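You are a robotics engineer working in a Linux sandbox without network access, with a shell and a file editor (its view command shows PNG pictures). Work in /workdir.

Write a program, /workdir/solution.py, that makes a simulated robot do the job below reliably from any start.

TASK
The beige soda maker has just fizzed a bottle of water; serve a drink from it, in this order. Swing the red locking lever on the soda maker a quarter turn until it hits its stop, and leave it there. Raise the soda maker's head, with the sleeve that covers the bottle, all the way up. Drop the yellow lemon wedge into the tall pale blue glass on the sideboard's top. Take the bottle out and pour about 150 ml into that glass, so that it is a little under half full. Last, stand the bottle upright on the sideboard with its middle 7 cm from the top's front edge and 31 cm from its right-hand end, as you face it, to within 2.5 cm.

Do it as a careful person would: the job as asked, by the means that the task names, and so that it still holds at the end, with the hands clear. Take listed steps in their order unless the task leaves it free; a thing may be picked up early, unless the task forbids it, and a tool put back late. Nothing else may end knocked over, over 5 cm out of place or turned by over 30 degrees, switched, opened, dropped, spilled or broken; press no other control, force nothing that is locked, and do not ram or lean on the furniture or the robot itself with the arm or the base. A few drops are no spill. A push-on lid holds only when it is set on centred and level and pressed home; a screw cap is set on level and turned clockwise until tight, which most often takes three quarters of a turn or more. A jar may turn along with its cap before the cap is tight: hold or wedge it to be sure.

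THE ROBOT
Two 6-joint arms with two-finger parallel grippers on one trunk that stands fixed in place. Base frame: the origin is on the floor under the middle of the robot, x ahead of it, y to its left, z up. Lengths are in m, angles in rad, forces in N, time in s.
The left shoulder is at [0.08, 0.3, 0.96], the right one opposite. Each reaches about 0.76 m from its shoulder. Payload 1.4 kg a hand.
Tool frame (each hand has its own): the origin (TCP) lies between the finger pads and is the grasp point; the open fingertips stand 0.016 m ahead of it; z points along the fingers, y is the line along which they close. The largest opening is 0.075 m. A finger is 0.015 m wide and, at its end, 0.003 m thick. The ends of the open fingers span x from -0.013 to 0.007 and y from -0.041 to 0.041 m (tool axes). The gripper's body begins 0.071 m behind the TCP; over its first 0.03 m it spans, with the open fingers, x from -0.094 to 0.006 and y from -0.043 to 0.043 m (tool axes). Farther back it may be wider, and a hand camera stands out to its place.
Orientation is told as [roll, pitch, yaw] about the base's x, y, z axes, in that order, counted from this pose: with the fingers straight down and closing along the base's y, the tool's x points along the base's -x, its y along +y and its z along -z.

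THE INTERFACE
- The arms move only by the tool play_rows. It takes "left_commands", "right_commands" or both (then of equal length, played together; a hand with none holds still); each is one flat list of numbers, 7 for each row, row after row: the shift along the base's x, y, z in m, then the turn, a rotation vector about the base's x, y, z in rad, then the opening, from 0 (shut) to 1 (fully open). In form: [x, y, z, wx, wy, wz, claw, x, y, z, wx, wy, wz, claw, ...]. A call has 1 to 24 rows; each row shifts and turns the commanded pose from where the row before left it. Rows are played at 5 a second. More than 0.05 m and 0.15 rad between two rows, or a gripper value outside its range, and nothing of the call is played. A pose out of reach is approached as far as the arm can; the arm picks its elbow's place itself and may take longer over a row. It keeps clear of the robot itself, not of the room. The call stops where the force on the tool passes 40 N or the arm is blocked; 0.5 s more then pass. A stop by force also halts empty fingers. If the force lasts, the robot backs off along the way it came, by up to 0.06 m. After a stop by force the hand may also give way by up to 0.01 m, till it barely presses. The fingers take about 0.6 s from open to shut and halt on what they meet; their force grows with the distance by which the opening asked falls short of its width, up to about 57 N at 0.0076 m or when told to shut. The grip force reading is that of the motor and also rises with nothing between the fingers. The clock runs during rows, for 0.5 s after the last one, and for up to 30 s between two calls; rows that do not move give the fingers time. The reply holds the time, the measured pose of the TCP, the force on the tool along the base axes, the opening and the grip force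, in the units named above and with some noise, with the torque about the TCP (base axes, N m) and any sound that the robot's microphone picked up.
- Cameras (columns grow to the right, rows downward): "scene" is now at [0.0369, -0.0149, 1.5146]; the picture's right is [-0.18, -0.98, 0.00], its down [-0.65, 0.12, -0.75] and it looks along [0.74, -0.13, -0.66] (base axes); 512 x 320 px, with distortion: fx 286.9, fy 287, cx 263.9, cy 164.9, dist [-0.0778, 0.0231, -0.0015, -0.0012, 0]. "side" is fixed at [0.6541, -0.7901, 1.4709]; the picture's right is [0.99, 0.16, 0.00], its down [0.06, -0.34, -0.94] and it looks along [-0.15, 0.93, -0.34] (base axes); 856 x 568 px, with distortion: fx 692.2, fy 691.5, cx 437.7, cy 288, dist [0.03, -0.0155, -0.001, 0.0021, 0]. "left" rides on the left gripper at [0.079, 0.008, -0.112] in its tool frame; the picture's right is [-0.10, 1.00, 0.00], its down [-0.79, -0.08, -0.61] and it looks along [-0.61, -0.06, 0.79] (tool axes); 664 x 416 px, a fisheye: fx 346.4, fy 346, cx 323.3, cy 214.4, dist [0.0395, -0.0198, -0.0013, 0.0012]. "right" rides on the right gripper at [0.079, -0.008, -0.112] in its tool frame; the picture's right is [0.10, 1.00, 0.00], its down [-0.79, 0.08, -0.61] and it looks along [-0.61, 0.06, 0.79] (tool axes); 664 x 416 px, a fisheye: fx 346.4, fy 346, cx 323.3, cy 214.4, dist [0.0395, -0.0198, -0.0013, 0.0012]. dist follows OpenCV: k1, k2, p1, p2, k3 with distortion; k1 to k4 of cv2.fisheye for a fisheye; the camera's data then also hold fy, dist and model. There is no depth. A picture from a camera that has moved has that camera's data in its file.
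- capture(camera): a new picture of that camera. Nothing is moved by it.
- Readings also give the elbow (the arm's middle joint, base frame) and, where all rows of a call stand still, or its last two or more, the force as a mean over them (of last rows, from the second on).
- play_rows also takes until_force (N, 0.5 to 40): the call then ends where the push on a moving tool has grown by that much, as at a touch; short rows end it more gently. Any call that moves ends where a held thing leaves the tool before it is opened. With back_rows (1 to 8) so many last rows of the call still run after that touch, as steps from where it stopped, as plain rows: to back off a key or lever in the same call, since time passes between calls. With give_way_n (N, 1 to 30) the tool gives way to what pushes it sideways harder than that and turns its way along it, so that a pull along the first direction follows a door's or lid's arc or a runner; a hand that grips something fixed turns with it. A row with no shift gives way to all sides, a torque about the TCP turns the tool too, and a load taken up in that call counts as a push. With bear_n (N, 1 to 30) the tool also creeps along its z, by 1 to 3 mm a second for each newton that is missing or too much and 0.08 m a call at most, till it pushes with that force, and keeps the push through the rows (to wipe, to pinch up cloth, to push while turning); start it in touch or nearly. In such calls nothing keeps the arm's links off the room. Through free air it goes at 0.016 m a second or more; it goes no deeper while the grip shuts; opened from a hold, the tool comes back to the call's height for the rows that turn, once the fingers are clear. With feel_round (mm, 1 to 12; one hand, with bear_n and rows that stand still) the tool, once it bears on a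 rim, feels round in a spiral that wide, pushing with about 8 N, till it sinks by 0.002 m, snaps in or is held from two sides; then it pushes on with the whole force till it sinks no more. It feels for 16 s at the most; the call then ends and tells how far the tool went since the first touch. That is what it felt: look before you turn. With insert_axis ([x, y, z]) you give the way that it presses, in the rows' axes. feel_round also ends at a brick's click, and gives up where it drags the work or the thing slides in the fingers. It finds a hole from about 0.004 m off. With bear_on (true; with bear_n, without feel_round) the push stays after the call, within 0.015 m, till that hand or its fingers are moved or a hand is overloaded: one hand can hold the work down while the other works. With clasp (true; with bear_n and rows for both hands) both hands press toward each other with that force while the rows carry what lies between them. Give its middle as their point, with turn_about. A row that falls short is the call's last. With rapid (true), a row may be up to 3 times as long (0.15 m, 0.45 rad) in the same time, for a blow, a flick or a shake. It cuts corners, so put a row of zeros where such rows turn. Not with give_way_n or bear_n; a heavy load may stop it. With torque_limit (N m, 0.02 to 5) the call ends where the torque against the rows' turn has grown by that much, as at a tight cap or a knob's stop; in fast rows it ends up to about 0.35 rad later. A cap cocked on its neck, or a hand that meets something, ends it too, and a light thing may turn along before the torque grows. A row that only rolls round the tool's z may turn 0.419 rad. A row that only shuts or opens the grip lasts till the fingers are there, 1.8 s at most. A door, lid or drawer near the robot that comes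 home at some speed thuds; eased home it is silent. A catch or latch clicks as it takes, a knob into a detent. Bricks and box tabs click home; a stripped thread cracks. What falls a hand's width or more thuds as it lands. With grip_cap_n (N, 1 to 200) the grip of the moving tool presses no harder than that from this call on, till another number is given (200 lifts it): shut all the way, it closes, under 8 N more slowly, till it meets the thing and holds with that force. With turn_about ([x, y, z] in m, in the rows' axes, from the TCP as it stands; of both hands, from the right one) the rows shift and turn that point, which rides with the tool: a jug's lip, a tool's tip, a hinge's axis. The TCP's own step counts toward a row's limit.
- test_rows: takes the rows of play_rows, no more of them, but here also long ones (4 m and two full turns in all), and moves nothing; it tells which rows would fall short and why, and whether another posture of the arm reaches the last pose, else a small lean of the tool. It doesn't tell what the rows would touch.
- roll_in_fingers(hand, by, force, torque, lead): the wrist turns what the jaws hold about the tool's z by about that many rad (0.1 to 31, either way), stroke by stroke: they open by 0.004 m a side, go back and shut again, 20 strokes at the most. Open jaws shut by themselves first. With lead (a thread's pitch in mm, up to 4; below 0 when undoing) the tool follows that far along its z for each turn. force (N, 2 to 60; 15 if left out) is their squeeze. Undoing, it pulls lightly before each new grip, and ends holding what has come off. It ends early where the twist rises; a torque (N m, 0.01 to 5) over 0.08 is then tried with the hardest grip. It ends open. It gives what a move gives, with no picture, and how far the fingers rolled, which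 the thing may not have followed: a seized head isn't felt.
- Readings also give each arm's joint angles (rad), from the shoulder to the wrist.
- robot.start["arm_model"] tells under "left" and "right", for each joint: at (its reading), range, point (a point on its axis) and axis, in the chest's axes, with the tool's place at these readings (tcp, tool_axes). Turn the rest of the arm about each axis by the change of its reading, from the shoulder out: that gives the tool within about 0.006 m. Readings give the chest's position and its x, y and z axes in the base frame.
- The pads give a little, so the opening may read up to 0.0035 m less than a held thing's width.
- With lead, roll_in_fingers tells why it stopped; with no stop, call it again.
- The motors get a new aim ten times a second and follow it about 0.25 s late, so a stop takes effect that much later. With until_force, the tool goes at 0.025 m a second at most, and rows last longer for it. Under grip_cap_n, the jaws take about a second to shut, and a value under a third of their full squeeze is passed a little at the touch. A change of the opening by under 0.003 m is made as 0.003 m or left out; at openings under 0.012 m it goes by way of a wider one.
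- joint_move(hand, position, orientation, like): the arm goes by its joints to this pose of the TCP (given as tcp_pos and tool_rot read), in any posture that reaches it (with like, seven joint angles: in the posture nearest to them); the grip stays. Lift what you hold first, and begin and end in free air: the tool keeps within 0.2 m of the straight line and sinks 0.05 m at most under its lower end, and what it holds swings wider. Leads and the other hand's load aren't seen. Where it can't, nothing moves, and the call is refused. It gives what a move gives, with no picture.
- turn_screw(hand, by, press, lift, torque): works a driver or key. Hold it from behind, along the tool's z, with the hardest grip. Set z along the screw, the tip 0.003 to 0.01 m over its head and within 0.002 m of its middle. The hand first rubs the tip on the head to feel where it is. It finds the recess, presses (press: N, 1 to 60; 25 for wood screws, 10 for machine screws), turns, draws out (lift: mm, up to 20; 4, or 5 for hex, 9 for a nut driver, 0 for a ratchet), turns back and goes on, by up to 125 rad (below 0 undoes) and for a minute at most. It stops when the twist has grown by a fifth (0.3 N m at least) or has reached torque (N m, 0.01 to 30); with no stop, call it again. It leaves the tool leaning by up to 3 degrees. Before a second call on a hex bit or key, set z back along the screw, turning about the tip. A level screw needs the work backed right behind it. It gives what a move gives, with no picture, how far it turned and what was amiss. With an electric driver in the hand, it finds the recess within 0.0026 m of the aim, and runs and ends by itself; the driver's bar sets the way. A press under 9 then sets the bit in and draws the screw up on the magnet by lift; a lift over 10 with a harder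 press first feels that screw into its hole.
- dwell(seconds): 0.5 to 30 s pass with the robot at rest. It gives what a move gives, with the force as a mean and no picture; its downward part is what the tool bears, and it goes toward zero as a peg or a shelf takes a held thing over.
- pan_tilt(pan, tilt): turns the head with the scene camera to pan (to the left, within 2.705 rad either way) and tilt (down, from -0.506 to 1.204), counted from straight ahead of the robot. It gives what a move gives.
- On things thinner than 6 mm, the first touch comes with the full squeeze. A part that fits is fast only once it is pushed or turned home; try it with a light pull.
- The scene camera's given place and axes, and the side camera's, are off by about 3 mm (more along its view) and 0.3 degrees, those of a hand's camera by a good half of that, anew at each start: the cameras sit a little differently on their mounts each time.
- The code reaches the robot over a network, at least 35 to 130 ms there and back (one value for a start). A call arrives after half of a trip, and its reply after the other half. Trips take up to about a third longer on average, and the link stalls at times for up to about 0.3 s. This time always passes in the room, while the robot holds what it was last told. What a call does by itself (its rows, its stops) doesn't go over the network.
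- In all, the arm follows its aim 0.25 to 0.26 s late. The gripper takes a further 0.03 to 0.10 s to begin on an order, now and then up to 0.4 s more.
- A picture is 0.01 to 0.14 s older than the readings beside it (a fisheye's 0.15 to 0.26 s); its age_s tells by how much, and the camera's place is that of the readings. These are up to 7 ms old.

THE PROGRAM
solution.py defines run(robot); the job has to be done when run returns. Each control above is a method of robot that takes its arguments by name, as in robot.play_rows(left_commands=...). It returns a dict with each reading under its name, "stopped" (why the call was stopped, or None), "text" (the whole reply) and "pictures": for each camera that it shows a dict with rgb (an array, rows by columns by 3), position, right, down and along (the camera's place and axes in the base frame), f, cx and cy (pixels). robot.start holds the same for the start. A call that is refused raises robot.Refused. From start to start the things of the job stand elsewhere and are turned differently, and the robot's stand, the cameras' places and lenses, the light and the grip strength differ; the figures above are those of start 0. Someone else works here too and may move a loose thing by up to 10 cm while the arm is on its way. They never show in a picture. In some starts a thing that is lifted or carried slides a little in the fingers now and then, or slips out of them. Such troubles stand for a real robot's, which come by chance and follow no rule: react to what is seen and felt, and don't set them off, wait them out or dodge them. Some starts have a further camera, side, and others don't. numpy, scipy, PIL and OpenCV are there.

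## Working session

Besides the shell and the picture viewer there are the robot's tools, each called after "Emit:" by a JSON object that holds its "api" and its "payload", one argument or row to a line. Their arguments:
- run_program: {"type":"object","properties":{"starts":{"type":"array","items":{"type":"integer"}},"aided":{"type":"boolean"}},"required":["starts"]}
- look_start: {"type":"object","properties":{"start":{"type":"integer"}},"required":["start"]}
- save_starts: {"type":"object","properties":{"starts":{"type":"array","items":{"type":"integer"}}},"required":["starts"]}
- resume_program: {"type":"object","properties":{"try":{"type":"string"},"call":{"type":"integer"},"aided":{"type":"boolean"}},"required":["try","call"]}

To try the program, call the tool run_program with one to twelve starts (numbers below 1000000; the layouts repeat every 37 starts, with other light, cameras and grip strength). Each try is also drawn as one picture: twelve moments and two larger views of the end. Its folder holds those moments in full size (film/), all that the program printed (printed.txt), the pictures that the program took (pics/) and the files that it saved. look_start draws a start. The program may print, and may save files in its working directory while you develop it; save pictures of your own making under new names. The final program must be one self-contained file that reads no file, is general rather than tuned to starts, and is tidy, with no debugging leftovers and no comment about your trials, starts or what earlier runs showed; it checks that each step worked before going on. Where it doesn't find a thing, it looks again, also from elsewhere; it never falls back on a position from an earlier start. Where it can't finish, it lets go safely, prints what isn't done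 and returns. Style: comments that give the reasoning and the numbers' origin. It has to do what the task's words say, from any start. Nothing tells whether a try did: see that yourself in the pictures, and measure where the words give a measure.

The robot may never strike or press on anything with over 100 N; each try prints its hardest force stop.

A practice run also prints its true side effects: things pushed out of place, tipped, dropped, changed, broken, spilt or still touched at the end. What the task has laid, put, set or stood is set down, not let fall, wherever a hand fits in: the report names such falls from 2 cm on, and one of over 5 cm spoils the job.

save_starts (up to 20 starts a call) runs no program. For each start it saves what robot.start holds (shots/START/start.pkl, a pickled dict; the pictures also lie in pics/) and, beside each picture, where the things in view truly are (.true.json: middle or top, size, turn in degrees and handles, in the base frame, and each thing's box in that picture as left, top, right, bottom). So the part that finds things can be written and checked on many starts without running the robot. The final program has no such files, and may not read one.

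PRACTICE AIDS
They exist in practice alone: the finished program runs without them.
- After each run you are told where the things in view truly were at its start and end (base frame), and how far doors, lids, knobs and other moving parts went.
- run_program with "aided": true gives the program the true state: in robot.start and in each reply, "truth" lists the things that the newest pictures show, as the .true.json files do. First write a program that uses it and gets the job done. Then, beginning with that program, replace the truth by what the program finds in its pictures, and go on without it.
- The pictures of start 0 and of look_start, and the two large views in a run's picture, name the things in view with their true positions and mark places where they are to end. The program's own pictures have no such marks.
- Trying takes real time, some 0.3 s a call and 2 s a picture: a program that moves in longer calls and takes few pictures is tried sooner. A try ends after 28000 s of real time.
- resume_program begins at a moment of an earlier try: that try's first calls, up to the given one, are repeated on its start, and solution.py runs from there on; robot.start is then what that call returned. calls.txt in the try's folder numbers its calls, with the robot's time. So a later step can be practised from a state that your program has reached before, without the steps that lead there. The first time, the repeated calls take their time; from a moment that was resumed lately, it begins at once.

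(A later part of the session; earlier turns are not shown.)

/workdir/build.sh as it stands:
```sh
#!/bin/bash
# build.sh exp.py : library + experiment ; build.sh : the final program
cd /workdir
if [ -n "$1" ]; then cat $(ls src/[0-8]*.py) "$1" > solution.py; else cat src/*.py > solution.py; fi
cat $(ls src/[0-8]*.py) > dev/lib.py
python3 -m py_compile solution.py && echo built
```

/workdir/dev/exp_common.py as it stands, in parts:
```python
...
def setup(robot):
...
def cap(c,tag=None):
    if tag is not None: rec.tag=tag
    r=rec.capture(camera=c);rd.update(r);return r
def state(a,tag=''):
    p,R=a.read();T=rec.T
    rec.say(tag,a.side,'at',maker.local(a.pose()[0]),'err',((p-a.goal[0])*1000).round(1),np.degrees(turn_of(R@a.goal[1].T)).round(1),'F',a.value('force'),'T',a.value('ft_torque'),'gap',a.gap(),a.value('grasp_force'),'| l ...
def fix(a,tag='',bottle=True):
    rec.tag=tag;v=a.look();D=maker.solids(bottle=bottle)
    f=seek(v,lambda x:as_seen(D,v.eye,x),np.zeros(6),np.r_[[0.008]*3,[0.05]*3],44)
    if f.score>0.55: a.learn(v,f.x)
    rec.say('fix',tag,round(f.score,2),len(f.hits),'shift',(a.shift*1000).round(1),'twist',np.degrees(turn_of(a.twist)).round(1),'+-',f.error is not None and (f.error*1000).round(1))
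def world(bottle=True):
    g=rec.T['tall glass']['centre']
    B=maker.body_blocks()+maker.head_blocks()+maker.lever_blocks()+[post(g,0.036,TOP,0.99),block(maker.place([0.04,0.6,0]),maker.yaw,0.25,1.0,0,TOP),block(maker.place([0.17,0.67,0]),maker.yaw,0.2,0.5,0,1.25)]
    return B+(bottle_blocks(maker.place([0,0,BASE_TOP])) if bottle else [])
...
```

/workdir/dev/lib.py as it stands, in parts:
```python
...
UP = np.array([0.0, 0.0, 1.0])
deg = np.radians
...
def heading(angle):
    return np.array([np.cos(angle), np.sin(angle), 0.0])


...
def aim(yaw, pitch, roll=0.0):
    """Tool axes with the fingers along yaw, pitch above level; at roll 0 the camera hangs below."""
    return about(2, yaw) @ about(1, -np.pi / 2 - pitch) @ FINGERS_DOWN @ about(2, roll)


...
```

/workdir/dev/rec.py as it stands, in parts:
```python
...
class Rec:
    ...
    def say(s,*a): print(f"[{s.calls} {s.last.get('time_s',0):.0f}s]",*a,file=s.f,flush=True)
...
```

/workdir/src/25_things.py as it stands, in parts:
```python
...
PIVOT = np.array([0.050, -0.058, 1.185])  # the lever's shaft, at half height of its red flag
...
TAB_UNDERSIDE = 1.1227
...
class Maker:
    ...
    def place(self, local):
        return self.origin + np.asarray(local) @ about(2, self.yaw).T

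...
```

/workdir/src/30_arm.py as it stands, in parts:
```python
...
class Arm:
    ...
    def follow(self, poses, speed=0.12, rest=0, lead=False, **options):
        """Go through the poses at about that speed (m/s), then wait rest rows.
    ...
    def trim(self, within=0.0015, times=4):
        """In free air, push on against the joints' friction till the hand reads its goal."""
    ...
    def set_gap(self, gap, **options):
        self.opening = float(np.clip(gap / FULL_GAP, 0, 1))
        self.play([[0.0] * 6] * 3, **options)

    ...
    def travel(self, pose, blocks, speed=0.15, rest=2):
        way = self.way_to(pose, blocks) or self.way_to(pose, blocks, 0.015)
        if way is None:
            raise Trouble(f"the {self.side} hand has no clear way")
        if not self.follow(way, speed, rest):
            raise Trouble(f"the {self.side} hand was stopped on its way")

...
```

View /workdir/v/a.png

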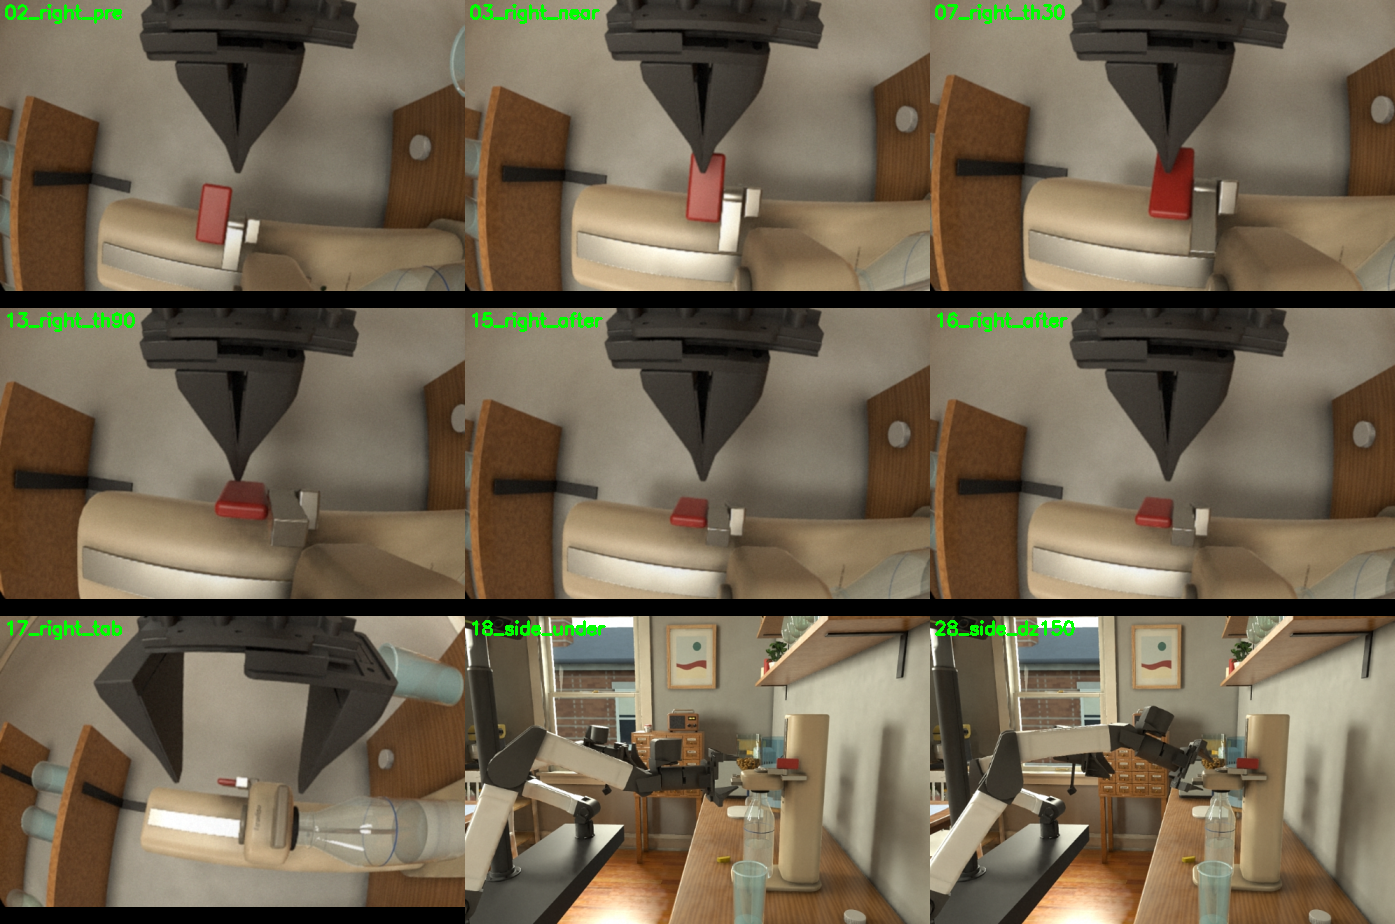

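```bash
cd /workdir; cat > dev/e1.py <<'E'
def run(robot):
    setup(robot);a=arms['right'];fix(a,'pre')
    R=aim(maker.yaw+deg(31),0,deg(90))
    tipv=R@[0.006,0,0.016];piv=maker.place(PIVOT)
    c=piv+0.024*heading(maker.yaw-deg(13))-0.005*heading(maker.yaw+deg(77))-tipv
    n=heading(maker.yaw+deg(85))
    a.follow([(c-0.008*n-0.02*R[:,2],R),(c-0.008*n,R)],0.04,1);a.trim();state(a,'near');fix(a,'near')
    for k in range(0,41,5):
        a.follow([(c+k*0.001*n,R)],0.03,lead=True);cap('scene',f'k{k}');state(a,f'k{k}');rec.say(rec.T['soda bottle'])
    a.follow([(c-0.01*n,R),(c-0.01*n-0.06*R[:,2],R)],0.05,2);cap('scene','after');state(a,'after');maker.lever=deg(90);fix(a,'after')
    # head
    R=aim(maker.yaw+deg(15),0,deg(90));a.follow([(c-0.13*R[:,2],R)]);a.set_gap(0.075)
    sign=-np.sign(R[2,1]);tipv=R@[-0.003,sign*0.0375,0.016]
    tip=maker.place([-0.056,0,TAB_UNDERSIDE-0.008])
    a.travel((tip-tipv-0.06*R[:,2],R),world());fix(a,'tab')
    a.follow([(tip-tipv,R)],0.05,1);a.trim();state(a,'under')
    for dz in (0.008,0.015,0.025,0.035,0.05,0.08,0.11,0.14,0.15,0.16,0.17,0.18,0.19):
        ok=a.follow([(tip-tipv+dz*UP,R)],0.04,lead=True);cap('scene',f'dz{dz*1000:.0f}');state(a,f'dz{dz}')
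        if not ok: break
    fix(a,'top');cap('side')
    a.follow([(tip-tipv+0.13*UP,R),(tip-tipv+0.13*UP-0.08*R[:,2],R)],0.05,3);cap('right','up');state(a,'up')
E
cat dev/exp_common.py dev/e1.py > /tmp/e.py; ./build.sh /tmp/e.py
```

```text
built
```

Emit:
{"api": "resume_program", "payload": {
  "try": "runs/005_start23",
  "call": 37,
  "aided": true
}}

```text
start 23: the program ran to its end; ended at 81 s after 52 calls; force stops 3, the hardest at 40 N; side effects: none; picture: runs/006_start23/film.png
truly, at the start (base frame, m): soda maker catch middle [0.706, -0.026, 1.176], turned to 0.0 degrees (shut 0.0, open 90.0); soda maker head middle [0.657, 0.027, 1.132], slid to 0.135 (shut 0.0, open 0.138); lemon wedge middle [0.568, 0.121, 0.867], turned -161.0 degrees; tall glass middle [0.622, -0.183, 0.925], turned 136.0 degrees; soda bottle middle [0.656, 0.027, 0.989], turned 180.0 degrees; sideboard top [0.511, 0.76, 0.86], turned -180.0 degrees; filter spigot middle [0.644, 0.287, 1.044], turned to 0.0 degrees (shut 0.0, open 60.0); linen cupboard drawer middle [0.624, 0.1, 0.733], slid to 0.0 (shut 0.0, open 0.304); water filter middle [0.734, 0.287, 0.99], turned -90.0 degrees; dispenser knob middle [0.606, 0.62, 1.026], turned to 0.0 degrees (shut 0.0, open 360.0); filter reservoir middle [0.756, 0.287, 1.145], turned -90.0 degrees; cereal dispenser middle [0.676, 0.62, 1.035], turned -90.0 degrees
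truly, at the end (base frame, m): soda maker catch middle [0.695, -0.037, 1.176], turned to 83.8 degrees (shut 0.0, open 90.0); soda maker head middle [0.646, 0.017, 1.132], slid to 0.135 (shut 0.0, open 0.138); lemon wedge middle [0.568, 0.121, 0.867], turned -161.0 degrees; tall glass middle [0.622, -0.183, 0.925], turned 136.0 degrees; soda bottle middle [0.646, 0.017, 0.989], turned -176.0 degrees; sideboard top [0.511, 0.76, 0.86], turned -180.0 degrees; fizz button middle [0.65, 0.017, 1.159], slid to -0.0 (shut 0.0, open 0.003); soda maker middle [0.69, 0.019, 1.08], turned -86.0 degrees; filter spigot middle [0.644, 0.287, 1.044], turned to 0.0 degrees (shut 0.0, open 60.0); tall glass middle [0.814, -0.018, 1.565], turned -98.0 degrees; tall glass middle [0.815, 0.089, 1.565], turned -81.0 degrees; filter reservoir middle [0.756, 0.287, 1.145], turned -90.0 degrees
truly, parts that move: soda maker catch turns from 0 (shut) to 90 (open) degrees: 0 at the start, 0 to 90 on the way, 83.8 at the end; soda maker head slides from 0 (shut) to 138 (open) mm: 135 at the start, 135 to 135 on the way, 135 at the end; filter spigot turns from 0 (shut) to 60 (open) degrees: 0 at the start, 0 to 0 on the way, 0 at the end; linen cupboard drawer slides from 0 (shut) to 304 (open) mm: 0 at the start, 0 to 0 on the way, 0 at the end; dispenser knob turns from 0 (shut) to 360 (open) degrees: 0 at the start, 0 to 0 on the way, 0 at the end; fizz button slides from 0 (shut) to 3 (open) mm: -0 at the start, -0 to -0 on the way, -0 at the end
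```

```bash
cd /workdir; ls; ls runs; wc -l src/*.py dev/*.py; cat runs/006_start23/log.txt | tail -80
```

```text
__pycache__
build.sh
dev
geo.py
mont.py
pics
runs
shots
solution.py
src
start0
tab.py
v
003_start0
004_start0
005_start23
006_start23
  247 src/10_geom.py
  254 src/20_vision.py
   71 src/25_things.py
  125 src/30_arm.py
   47 dev/calib.py
   38 dev/devlib.py
   21 dev/e1.py
   36 dev/exp_common.py
  124 dev/fit.py
   40 dev/kin.py
   41 dev/lever_search.py
  697 dev/lib.py
   39 dev/model.py
   22 dev/rec.py
   16 dev/show.py
   10 dev/t1.py
   15 dev/t2.py
 1843 total
[2 35s] fix pre 0.68 533 shift [ 10.2   3.3 -19.8] twist [-3.1  3.3  0.6] +- [0.4 0.5 0.6 1.2 2.9 2.2]
[7 42s] near right at [ 0.062  -0.0889  1.1814] err [ 1.   0.8 -3.6] [-0.2  0.5  0.1] F [-15.5, -3.5, -5.7] T [0.05, -0.13, 0.01] gap 0.0 43.6 | lever 77.3 piv [0.71, -0.033, 1.16] head 0.135
[8 42s] fix near 0.74 434 shift [ 12.    1.1 -21. ] twist [-2.8  2.2  0.1] +- [0.3 0.3 0.4 1.1 2.6 1.9]
[10 44s] k0 right at [ 0.061  -0.0827  1.1861] err [-0.6 -1.1  1.1] [ 0.1 -0.1 -0.1] F [-16.2, -3.9, -4.4] T [0.03, -0.03, -0.01] gap 0.0 43.5 | lever 77.3 piv [0.71, -0.033, 1.16] head 0.135
[10 44s] {'name': 'soda bottle', 'centre': [0.658, 0.023, 0.989], 'size': [0.08, 0.08, 0.23], 'yaw': -178.0, 'tilt': 0, 'foot_top_z': [0.874, 1.104]}
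[12 44s] k5 right at [ 0.0627 -0.0797  1.1853] err [ 0.8 -3.   0.3] [ 0.1 -0.2 -0.4] F [-10.7, -2.7, -4.4] T [0.03, -0.09, 0.1] gap 0.0 44.1 | lever 77.8 piv [0.71, -0.033, 1.16] head 0.135
[12 44s] {'name': 'soda bottle', 'centre': [0.658, 0.023, 0.989], 'size': [0.08, 0.08, 0.23], 'yaw': -178.0, 'tilt': 0, 'foot_top_z': [0.874, 1.104]}
[14 46s] k10 right at [ 0.0658 -0.0791  1.1852] err [ 3.5 -7.3  0.2] [ 0.2 -0.  -1.1] F [-11.9, -4.4, -3.9] T [0.04, -0.05, 0.03] gap 0.0 43.6 | lever 77.8 piv [0.71, -0.033, 1.16] head 0.135
[14 46s] {'name': 'soda bottle', 'centre': [0.658, 0.023, 0.989], 'size': [0.08, 0.08, 0.23], 'yaw': -178.0, 'tilt': 0, 'foot_top_z': [0.874, 1.104]}
[16 46s] k15 right at [ 0.0681 -0.0766  1.1838] err [ 5.5 -9.7 -1.2] [ 0.2 -0.  -1.6] F [-11.2, -4.2, -3.9] T [0.04, -0.07, 0.0] gap 0.0 44.1 | lever 82.1 piv [0.71, -0.033, 1.16] head 0.135
[16 46s] {'name': 'soda bottle', 'centre': [0.658, 0.023, 0.989], 'size': [0.08, 0.08, 0.23], 'yaw': -178.0, 'tilt': 0, 'foot_top_z': [0.874, 1.104]}
[18 48s] k20 right at [ 0.0677 -0.0729  1.1876] err [  4.7 -11.    2.6] [ 0.3 -0.3 -1.9] F [-10.6, -3.3, -3.0] T [0.05, -0.12, 0.03] gap 0.0 43.5 | lever 88.7 piv [0.71, -0.033, 1.16] head 0.135
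[18 48s] {'name': 'soda bottle', 'centre': [0.658, 0.023, 0.989], 'size': [0.08, 0.08, 0.23], 'yaw': -178.0, 'tilt': 0, 'foot_top_z': [0.874, 1.104]}
[20 48s] k25 right at [ 0.0693 -0.0679  1.1854] err [  5.8 -11.    0.4] [ 0.3 -0.  -2.1] F [-15.1, -4.7, -5.5] T [0.09, -0.1, -0.12] gap 0.0 43.4 | lever 90.0 piv [0.71, -0.033, 1.16] head 0.135
[20 48s] {'name': 'soda bottle', 'centre': [0.658, 0.023, 0.989], 'size': [0.08, 0.08, 0.23], 'yaw': -178.0, 'tilt': 0, 'foot_top_z': [0.874, 1.104]}
[21 50s]    !! ['stopped in row 1 (right hand): the force on the tool passed its limit at 40 N (the readings are from after the stop); the commanded pose is now the measured one']
[22 50s] k30 right at [ 0.0772 -0.0663  1.1571] err [0. 0. 0.] [0. 0. 0.] F [9.0, 2.5, 1.1] T [0.04, 0.05, -0.03] gap 0.0 0.1 | lever 90.0 piv [0.71, -0.033, 1.16] head 0.135
[22 50s] {'name': 'soda bottle', 'centre': [0.658, 0.023, 0.989], 'size': [0.08, 0.08, 0.23], 'yaw': -178.0, 'tilt': 0, 'foot_top_z': [0.874, 1.104]}
[23 51s]    !! ['stopped in row 6 (right hand): the force on the tool passed its limit at 40 N (the readings are from after the stop); the commanded pose is now the measured one']
[24 51s] k35 right at [ 0.075  -0.0639  1.1611] err [0. 0. 0.] [0. 0. 0.] F [9.0, 2.0, 0.5] T [-0.01, 0.1, -0.01] gap 0.0 0.0 | lever 89.9 piv [0.71, -0.033, 1.16] head 0.135
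[24 51s] {'name': 'soda bottle', 'centre': [0.658, 0.023, 0.989], 'size': [0.08, 0.08, 0.23], 'yaw': -178.0, 'tilt': 0, 'foot_top_z': [0.874, 1.104]}
[25 53s]    !! ['stopped in row 4 (right hand): the force on the tool passed its limit at 40 N (the readings are from after the stop); the commanded pose is now the measured one']
[26 53s] k40 right at [ 0.0677 -0.0652  1.1871] err [0. 0. 0.] [0. 0. 0.] F [-15.6, -4.1, -6.3] T [0.03, -0.07, -0.06] gap 0.0 0.1 | lever 89.9 piv [0.71, -0.033, 1.16] head 0.135
[26 53s] {'name': 'soda bottle', 'centre': [0.658, 0.023, 0.989], 'size': [0.08, 0.08, 0.23], 'yaw': -178.0, 'tilt': 0, 'foot_top_z': [0.874, 1.104]}
[28 56s] after right at [ 0.0108 -0.1187  1.1839] err [ 1.4  3.9 -1.1] [-0.6  0.2  0. ] F [8.1, 2.5, 3.9] T [-0.04, 0.05, -0.03] gap 0.0 0.1 | lever 83.8 piv [0.71, -0.033, 1.16] head 0.135
[29 56s] fix after 0.54 367 shift [ 12.    1.1 -21. ] twist [-2.8  2.2  0.1] +- [0.5 0.8 1.3 2.2 5.4 3.3]
[33 62s] fix tab 0.69 839 shift [ 10.1   2.3 -20. ] twist [-4.8  2.3 -0.4] +- [0.5 0.7 0.4 0.8 1.6 2.2]
[35 66s] under right at [-0.0732 -0.0017  1.1524] err [-1.  -0.5  0.2] [-0.2 -0.1 -0.1] F [-4.4, -3.0, -2.4] T [0.0, -0.06, -0.08] gap 0.0749 0.0 | lever 83.8 piv [0.71, -0.033, 1.16] head 0.135
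[37 67s] dz0.008 right at [-0.0719 -0.0009  1.1578] err [ 0.3  0.3 -2.4] [-0.4  0.1 -0. ] F [-3.6, -1.4, -1.0] T [-0.02, -0.06, -0.03] gap 0.0749 0.1 | lever 83.8 piv [0.71, -0.033, 1.16] head 0.135
[39 68s] dz0.015 right at [-0.0713 -0.0005  1.1616] err [ 0.9  0.7 -5.6] [-0.6  0.5  0. ] F [-4.4, -2.0, -3.3] T [0.0, -0.14, -0.05] gap 0.0749 0.4 | lever 83.8 piv [0.71, -0.033, 1.16] head 0.135
[41 69s] dz0.025 right at [-0.0701  0.0001  1.1619] err [  2.1   1.4 -15.3] [-1.4  1.8 -0. ] F [-4.7, -1.0, -3.1] T [0.06, -0.1, -0.06] gap 0.0749 0.4 | lever 83.8 piv [0.71, -0.033, 1.16] head 0.135
[43 70s] dz0.035 right at [-0.069   0.0004  1.1621] err [  3.2   1.7 -25.1] [-2.3  3.3 -0. ] F [-6.1, -3.5, -3.3] T [0.1, -0.07, -0.07] gap 0.0749 0.8 | lever 83.8 piv [0.71, -0.033, 1.16] head 0.135
[45 72s] dz0.05 right at [-0.0681  0.0009  1.1619] err [  4.1   2.3 -40.3] [-3.6  5.5 -0.1] F [-8.4, -5.1, -7.0] T [0.19, -0.24, -0.02] gap 0.075 2.0 | lever 83.8 piv [0.71, -0.033, 1.16] head 0.135
[46 74s]    !! ['stopped in row 4 (right hand): the arm was blocked (hand on something outside); the commanded pose is now the measured one']
[47 74s] dz0.08 right at [-0.066   0.0028  1.1528] err [0. 0. 0.] [0. 0. 0.] F [0.2, 0.5, 0.0] T [-0.07, 0.08, 0.01] gap 0.0749 0.0 | lever 83.8 piv [0.71, -0.033, 1.16] head 0.135
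[48 74s] fix top 0.65 913 shift [  6.2   2.3 -21.4] twist [-4.8  2.8  0.5] +- [0.3 0.4 0.3 0.7 1.2 1.6]
[52 81s] up right at [-0.1489 -0.0228  1.2931] err [ 0.7 -0.8 10.9] [ 0.4 -2.  -0. ] F [1.0, -0.7, 0.8] T [-0.05, -0.03, 0.05] gap 0.0749 0.1 | lever 83.8 piv [0.699, -0.038, 1.16] head 0.135
```

```bash
cd /workdir; cat src/10_geom.py src/25_things.py
```

```text
import itertools

import cv2
import numpy as np
from scipy.ndimage import maximum_filter
from scipy.spatial import ConvexHull
from scipy.spatial.transform import Rotation


class Trouble(Exception):
    """A step that can't be done or didn't work."""


# ---------------------------------------------------------------- small geometry

UP = np.array([0.0, 0.0, 1.0])
deg = np.radians


def unit(v):
    return v / (np.linalg.norm(v, axis=-1, keepdims=True) + 1e-12)


def turn(v):
    return Rotation.from_rotvec(v).as_matrix()


def turn_of(R):
    return Rotation.from_matrix(R).as_rotvec()


def about(axis, angle):
    """Rotation about the x (0), y (1) or z (2) axis; the angle may be an array."""
    c, s = np.cos(angle), np.sin(angle)
    R = np.zeros(np.shape(angle) + (3, 3))
    i, j = (axis + 1) % 3, (axis + 2) % 3
    R[..., axis, axis], R[..., i, i], R[..., j, j], R[..., j, i], R[..., i, j] = 1, c, c, s, -s
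    return R


def heading(angle):
    return np.array([np.cos(angle), np.sin(angle), 0.0])


def wrap(angle):
    return (angle + np.pi) % (2 * np.pi) - np.pi


FINGERS_DOWN = np.diag([-1.0, 1.0, -1.0])


def aim(yaw, pitch, roll=0.0):
    """Tool axes with the fingers along yaw, pitch above level; at roll 0 the camera hangs below."""
    return about(2, yaw) @ about(1, -np.pi / 2 - pitch) @ FINGERS_DOWN @ about(2, roll)


def between(a, b, step=0.01, angle=0.06):
    """Poses (place, axes) on the straight way from a to b, without a."""
    d, w = b[0] - a[0], turn_of(b[1] @ a[1].T)
    n = max(1, int(np.ceil(max(np.linalg.norm(d) / step, np.linalg.norm(w) / angle))))
    return [(a[0] + d * k / n, turn(w * k / n) @ a[1]) for k in range(1, n + 1)]


def along(poses, step=0.01, angle=0.06):
    return poses[:1] + [p for a, b in zip(poses, poses[1:]) for p in between(a, b, step, angle)]


# ---------------------------------------------------------------- the arms' kinematics and shape
# Lengths and ranges are those of robot.start["arm_model"], without its idle third joint.

SIDE = {"left": 1.0, "right": -1.0}
UPPER_ARM, FOREARM, FOREARM_KINK, WRIST = 0.264, 0.2522, 0.240, 0.0741
WRIST_TO_TCP = np.array([0.0441, 0.0, 0.1662])
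JOINT_LOW = np.array([-2.583, -1.536, 0.035, -1.536, 0.035, -2.059])
JOINT_HIGH = np.array([3.019, 2.059, 3.054, 1.536, 3.107, 2.059])
FULL_GAP = 0.075


def mount(side):
    return np.array([0.06, 0.3 * SIDE[side], 0.96])


def bearing(side, point):
    d = point - mount(side)
    return np.arctan2(d[1], d[0])


def joints_for(side, poses):
    """Joint angles (elbow up) for each pose, and the spare reach in m (below 0: out of reach)."""
    s = SIDE[side]
    P, R = np.array([p[0] for p in poses]), np.array([p[1] for p in poses])
    W = P - R @ WRIST_TO_TCP - mount(side)
    swing = np.arctan2(W[:, 1], W[:, 0])
    R = about(2, -swing) @ R
    x, z = R[:, :, 0], R[:, :, 2]
    tip = (np.arctan2(z[:, 0], z[:, 2]) + np.pi / 2) % (2 * np.pi) - np.pi / 2
    r, h = np.hypot(W[:, 0], W[:, 1]) - 0.02 - WRIST * np.sin(tip), W[:, 2] - WRIST * np.cos(tip)
    span = np.hypot(r, h)
    bend = np.arccos(np.clip((span ** 2 - UPPER_ARM ** 2 - FOREARM ** 2) / (2 * UPPER_ARM * FOREARM), -1, 1))
    lean = np.arctan2(r, h) - np.arctan2(FOREARM * np.sin(bend), UPPER_ARM + FOREARM * np.cos(bend))
    x0 = np.stack([np.cos(tip), 0 * tip, -np.sin(tip)], 1)
    roll = np.arctan2((x * np.cross(z, x0)).sum(1), (x * x0).sum(1))
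    Q = np.stack([-s * swing, lean, bend + FOREARM_KINK, tip - lean - bend - FOREARM_KINK,
                  np.pi / 2 + s * np.arcsin(np.clip(z[:, 1], -1, 1)), -s * roll], 1)
    # A radian short of a joint's end counts like 0.1 m of reach.
    spare = np.minimum(UPPER_ARM + FOREARM - span, 0.1 * np.minimum(Q - JOINT_LOW, JOINT_HIGH - Q).min(1))
    return Q, spare


def links_at(side, Q):
    """The TCP's places and axes for rows of joint angles, and balls that fill the arm up to the wrist."""
    s, Q = SIDE[side], np.atleast_2d(Q)
    swing = about(2, -s * Q[:, 0])

    def ray_at(angle):
        return (swing @ np.stack([np.sin(angle), 0 * angle, np.cos(angle)], 1)[..., None])[..., 0]

    tip = Q[:, 1] + Q[:, 2] + Q[:, 3]
    shoulder = mount(side) + 0.02 * swing[:, :, 0]
    elbow = shoulder + UPPER_ARM * ray_at(Q[:, 1])
    knuckle = elbow + FOREARM * ray_at(Q[:, 1] + Q[:, 2] - FOREARM_KINK)
    wrist = knuckle + WRIST * ray_at(tip)
    R = swing @ about(1, tip) @ about(0, -s * (Q[:, 4] - np.pi / 2)) @ about(2, -s * Q[:, 5])
    heel, outward = elbow + 0.06 * ray_at(Q[:, 1] + Q[:, 2] - np.pi / 2), ray_at(tip - np.pi / 2)
    balls = [shoulder + (elbow - shoulder) * t for t in (0.35, 0.55, 0.75, 1.0)]
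    balls += [heel + (knuckle - heel) * t for t in np.linspace(0, 1, 7)]
    balls += [(knuckle + wrist) / 2, wrist + 0.045 * outward, wrist + 0.07 * outward]
    return wrist + R @ WRIST_TO_TCP, R, np.stack(balls, 1)


# Radii of those balls, measured in pictures: upper arm, elbow, forearm, wrist and its motor.
LINK_RADII = np.array([0.04] * 3 + [0.055] + [0.04] * 7 + [0.038, 0.04, 0.04])
# Sections of a finger, measured likewise: z, x from, x to, thickness. It is a tapering plate.
FINGER = np.array([[0.016, -0.009, 0.006, 0.003], [-0.012, -0.028, 0.008, 0.007],
                   [-0.055, -0.060, 0.011, 0.024], [-0.080, -0.075, 0.011, 0.024]])


def finger_points(gap, sign, depths=FINGER[:, 0], across=2):
    cut = [[np.interp(-z, -FINGER[:, 0], FINGER[:, k]) for k in (1, 2, 3)] for z in depths]
    return np.array([[x, sign * y, z] for z, (x0, x1, thick) in zip(depths, cut)
                     for x in np.linspace(x0, x1, across) for y in (gap / 2, gap / 2 + thick)])


def hand_balls(side, gap):
    """Balls (x, y, z, radius in the tool frame) that fill a hand: fingers, body, motor and camera."""
    depths = [0.016, 0.004, -0.012, -0.026, -0.04, -0.055, -0.07]
    balls = [[*p, 0.001] for sign in (1, -1) for p in finger_points(gap, sign, depths, 3)]
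    balls += [[x, y, -0.086, 0.016] for x in (-0.079, -0.056, -0.032, -0.009) for y in (-0.028, 0, 0.028)]
    balls += [[-0.044, 0, z, 0.036] for z in (-0.115, -0.145, -0.175)]
    balls += [[x, 0.005 * SIDE[side], -0.122, 0.009] for x in (0.0, 0.017, 0.034, 0.051, 0.068)]
    return np.array(balls + [[0.086, 0.008 * SIDE[side], -0.12, 0.021]])


# ---------------------------------------------------------------- what is in the way

def block(middle, yaw, half_a, half_b, low, high, corner=0.0):
    """An upright box with rounded upright edges, as a row of numbers."""
    return [middle[0], middle[1], yaw, half_a, half_b, low, high, corner]


def post(middle, radius, low, high):
    return block(middle, 0.0, radius, radius, low, high, radius)


def distance_to(blocks, P):
    """Signed distance from each point to the nearest block."""
    x, y, yaw, half_a, half_b, low, high, corner = np.asarray(blocks).T
    dx, dy = P[..., 0, None] - x, P[..., 1, None] - y
    a = np.abs(dx * np.cos(yaw) + dy * np.sin(yaw)) - half_a + corner
    b = np.abs(dy * np.cos(yaw) - dx * np.sin(yaw)) - half_b + corner
    flat = np.hypot(np.maximum(a, 0), np.maximum(b, 0)) + np.minimum(np.maximum(a, b), 0) - corner
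    tall = np.maximum(low - P[..., 2, None], P[..., 2, None] - high)
    return (np.hypot(np.maximum(flat, 0), np.maximum(tall, 0)) + np.minimum(np.maximum(flat, tall), 0)).min(-1)


def clearance(side, Q, balls, blocks):
    """For each row of joint angles, the least gap between the blocks and the arm with these tool balls."""
    P, R, links = links_at(side, Q)
    tool = P[:, None] + balls[:, :3] @ R.transpose(0, 2, 1)
    return np.minimum((distance_to(blocks, tool) - balls[:, 3]).min(1),
                      (distance_to(blocks, links) - LINK_RADII).min(1))


JOINT_WEIGHT = np.array([0.6, 0.55, 0.45, 0.25, 0.2, 0.13])  # m that the hand sweeps per radian


def joint_line(a, b, step=0.015):
    return np.linspace(a, b, 2 + int(np.abs((b - a) * JOINT_WEIGHT).sum() / step))


def find_way(start, goal, room, wanted):
    """Corners of a way through joint space on which room(Q) stays at wanted, or None (RRT-Connect).

    Near an end that has less room than that, the way only has to gain room as it leaves."""
    ends = [(q, room(q[None])[0] - 0.004) for q in (start, goal)]

    def free_steps(a, b):
        Q = joint_line(a, b)
        need = np.min([np.full(len(Q), wanted)] + [had + 0.06 * np.abs((Q - q) * JOINT_WEIGHT).sum(1)
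                                                   for q, had in ends], 0)
        bad = np.nonzero(room(Q) < need)[0]
        return Q, len(Q) if not len(bad) else bad[0]

    def is_free(a, b):
        Q, n = free_steps(a, b)
        return n == len(Q)

    if is_free(start, goal):
        return [start, goal]
    rng = np.random.default_rng(0)
    trees, way = [[(start, -1)], [(goal, -1)]], None
    for k in range(1200):
        target = start + (goal - start) * rng.random() + rng.normal(size=6) * [0.3, 0.6, 0.6, 0.6, 0.4, 0.4]
        target = np.clip(target, JOINT_LOW + 0.08, JOINT_HIGH - 0.08)
        target[2] = max(target[2], FOREARM_KINK + 0.2)
        reached = []
        for tree in (trees[k % 2], trees[1 - k % 2]):
            near = int(np.argmin([np.abs((q - target) * JOINT_WEIGHT).sum() for q, _ in tree]))
            Q, n = free_steps(tree[near][0], target)
            if n < len(Q) and n < 4:
                break
            reached.append(n == len(Q))
            target = Q[n - 1 if n == len(Q) else n - 2]
            tree.append((target, near))
        if len(reached) == 2 and reached[1]:
            halves = []
            for tree in trees:
                chain, i = [], len(tree) - 1
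                while i >= 0:
                    chain.append(tree[i][0])
                    i = tree[i][1]
                halves.append(chain)
            way = halves[0][::-1] + halves[1][1:]
            break
    if way is None:
        return None
    Q = np.concatenate([joint_line(a, b, 0.03) for a, b in zip(way, way[1:])])
    for _ in range(2):  # cut the corners, from either end in turn
        way, i = [Q[0]], 0
        while i < len(Q) - 1:
            i = next((j for j in range(len(Q) - 1, i + 1, -2) if is_free(Q[i], Q[j])), i + 1)
            way.append(Q[i])
        way = way[::-1]
        Q = np.concatenate([joint_line(a, b, 0.03) for a, b in zip(way, way[1:])])
    return way


# ---------------------------------------------------------------- the things
# Their sizes were measured in calibrated pictures. Where they stand is always seen anew.

TOP = 0.86  # height of the sideboard's top
# The maker's frame: origin under the nozzle, a toward its back, b to its left, z from the floor.
PIVOT = np.array([0.050, -0.058, 1.185])  # the lever's shaft, at half height of its red flag
HEAD_TRAVEL = 0.135
TAB_UNDERSIDE = 1.1227
BASE_TOP = 0.874
MAKER_BODY = {
    "base": rounded_box((-0.0705, 0.160), (-0.065, 0.065), (TOP, BASE_TOP), 0.04, 0.003),
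    "column": rounded_box((0.0594, 0.1557), (-0.0502, 0.0502), (BASE_TOP, 1.30), 0.0285, 0.0065),
    "rail": rounded_box((0.0577, 0.0604), (-0.0113, 0.0113), (1.09, 1.2895))}
MAKER_HEAD = {
    "head": rounded_box((-0.0493, 0.0562), (-0.04, 0.04), (1.1124, 1.1553), 0.025, 0.0095),
    "tab": rounded_box((-0.0746, -0.0483), (-0.025, 0.025), (TAB_UNDERSIDE, 1.1326), 0.002, 0.002),
    "collar": lathe((0.0233, 1.1042), (0.0233, 1.1134))}
FLAG = rounded_box((-0.0038, 0.0038), (-0.0305, 0.018), (-0.012, 0.012), 0.002, 0.002)
# The bottle, from its foot up: body, cone and neck.
BOTTLE_R, NECK_R, SHOULDER_H, NECK_H, BOTTLE_H = 0.04, 0.0165, 0.1575, 0.213, 0.23
BOTTLE = {"clear body": lathe((BOTTLE_R, 0), (BOTTLE_R, SHOULDER_H), (NECK_R, NECK_H))}
GLASS_R, GLASS_FOOT_R, GLASS_H = 0.036, 0.030, 0.13


class Maker:
    def __init__(self, x, y, yaw):
        self.origin, self.yaw = np.array([x, y, 0.0]), yaw
        self.lever, self.lift = 0.0, 0.0

    def place(self, local):
        return self.origin + np.asarray(local) @ about(2, self.yaw).T

    def local(self, point):
        return (np.asarray(point) - self.origin) @ about(2, self.yaw)

    def solids(self, lever=None, lift=None, bottle=True):
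        lever, lift = self.lever if lever is None else lever, self.lift if lift is None else lift
        parts = {**MAKER_BODY, **{name: solid + lift * UP for name, solid in MAKER_HEAD.items()},
                 "flag": PIVOT + FLAG @ about(2, lever).T}
        if bottle:
            parts.update({name: solid + BASE_TOP * UP for name, solid in BOTTLE.items()})
        return {name: self.place(solid) for name, solid in parts.items()}

    def body_blocks(self):
        return [block(self.place([0.045, 0, 0]), self.yaw, 0.115, 0.065, TOP, BASE_TOP, 0.04),
                block(self.place([0.107, 0, 0]), self.yaw, 0.05, 0.05, TOP, 1.30, 0.028),
                block(self.place([0.075, -0.055, 0]), self.yaw, 0.032, 0.014, 1.14, 1.153)]  # the lever's bracket

    def head_blocks(self, lift=None):
        """Head, fizz button, nozzle and, last, the tab."""
        z = self.lift if lift is None else lift
        return [block(self.place([0.003, 0, 0]), self.yaw, 0.053, 0.04, 1.104 + z, 1.148 + z, 0.025),
                block(self.place([0.003, 0, 0]), self.yaw, 0.048, 0.035, 1.104 + z, 1.156 + z, 0.02),
                post(self.place([0.005, 0, 0]), 0.022, 1.15 + z, 1.164 + z),
                post(self.origin, 0.003, 0.975 + z, 1.11 + z),
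                block(self.place([-0.06, 0, 0]), self.yaw, 0.015, 0.025, TAB_UNDERSIDE + z, 1.133 + z)]

    def lever_blocks(self, angle=None):
        """The red flag and the steel latch under it."""
        yaw = self.yaw + (self.lever if angle is None else angle)
        pivot, left = self.place(PIVOT), heading(yaw + np.pi / 2)
        return [block(pivot - 0.006 * left, yaw, 0.004, 0.0245, 1.173, 1.197),
                block(pivot + 0.017 * left, yaw, 0.005, 0.023, 1.156, 1.168)]


def bottle_blocks(foot):
    z = foot[2]
    return [post(foot, BOTTLE_R, z, z + 0.172), post(foot, 0.034, z, z + 0.192), post(foot, 0.026, z, z + NECK_H),
            post(foot, NECK_R, z, z + BOTTLE_H)]
```

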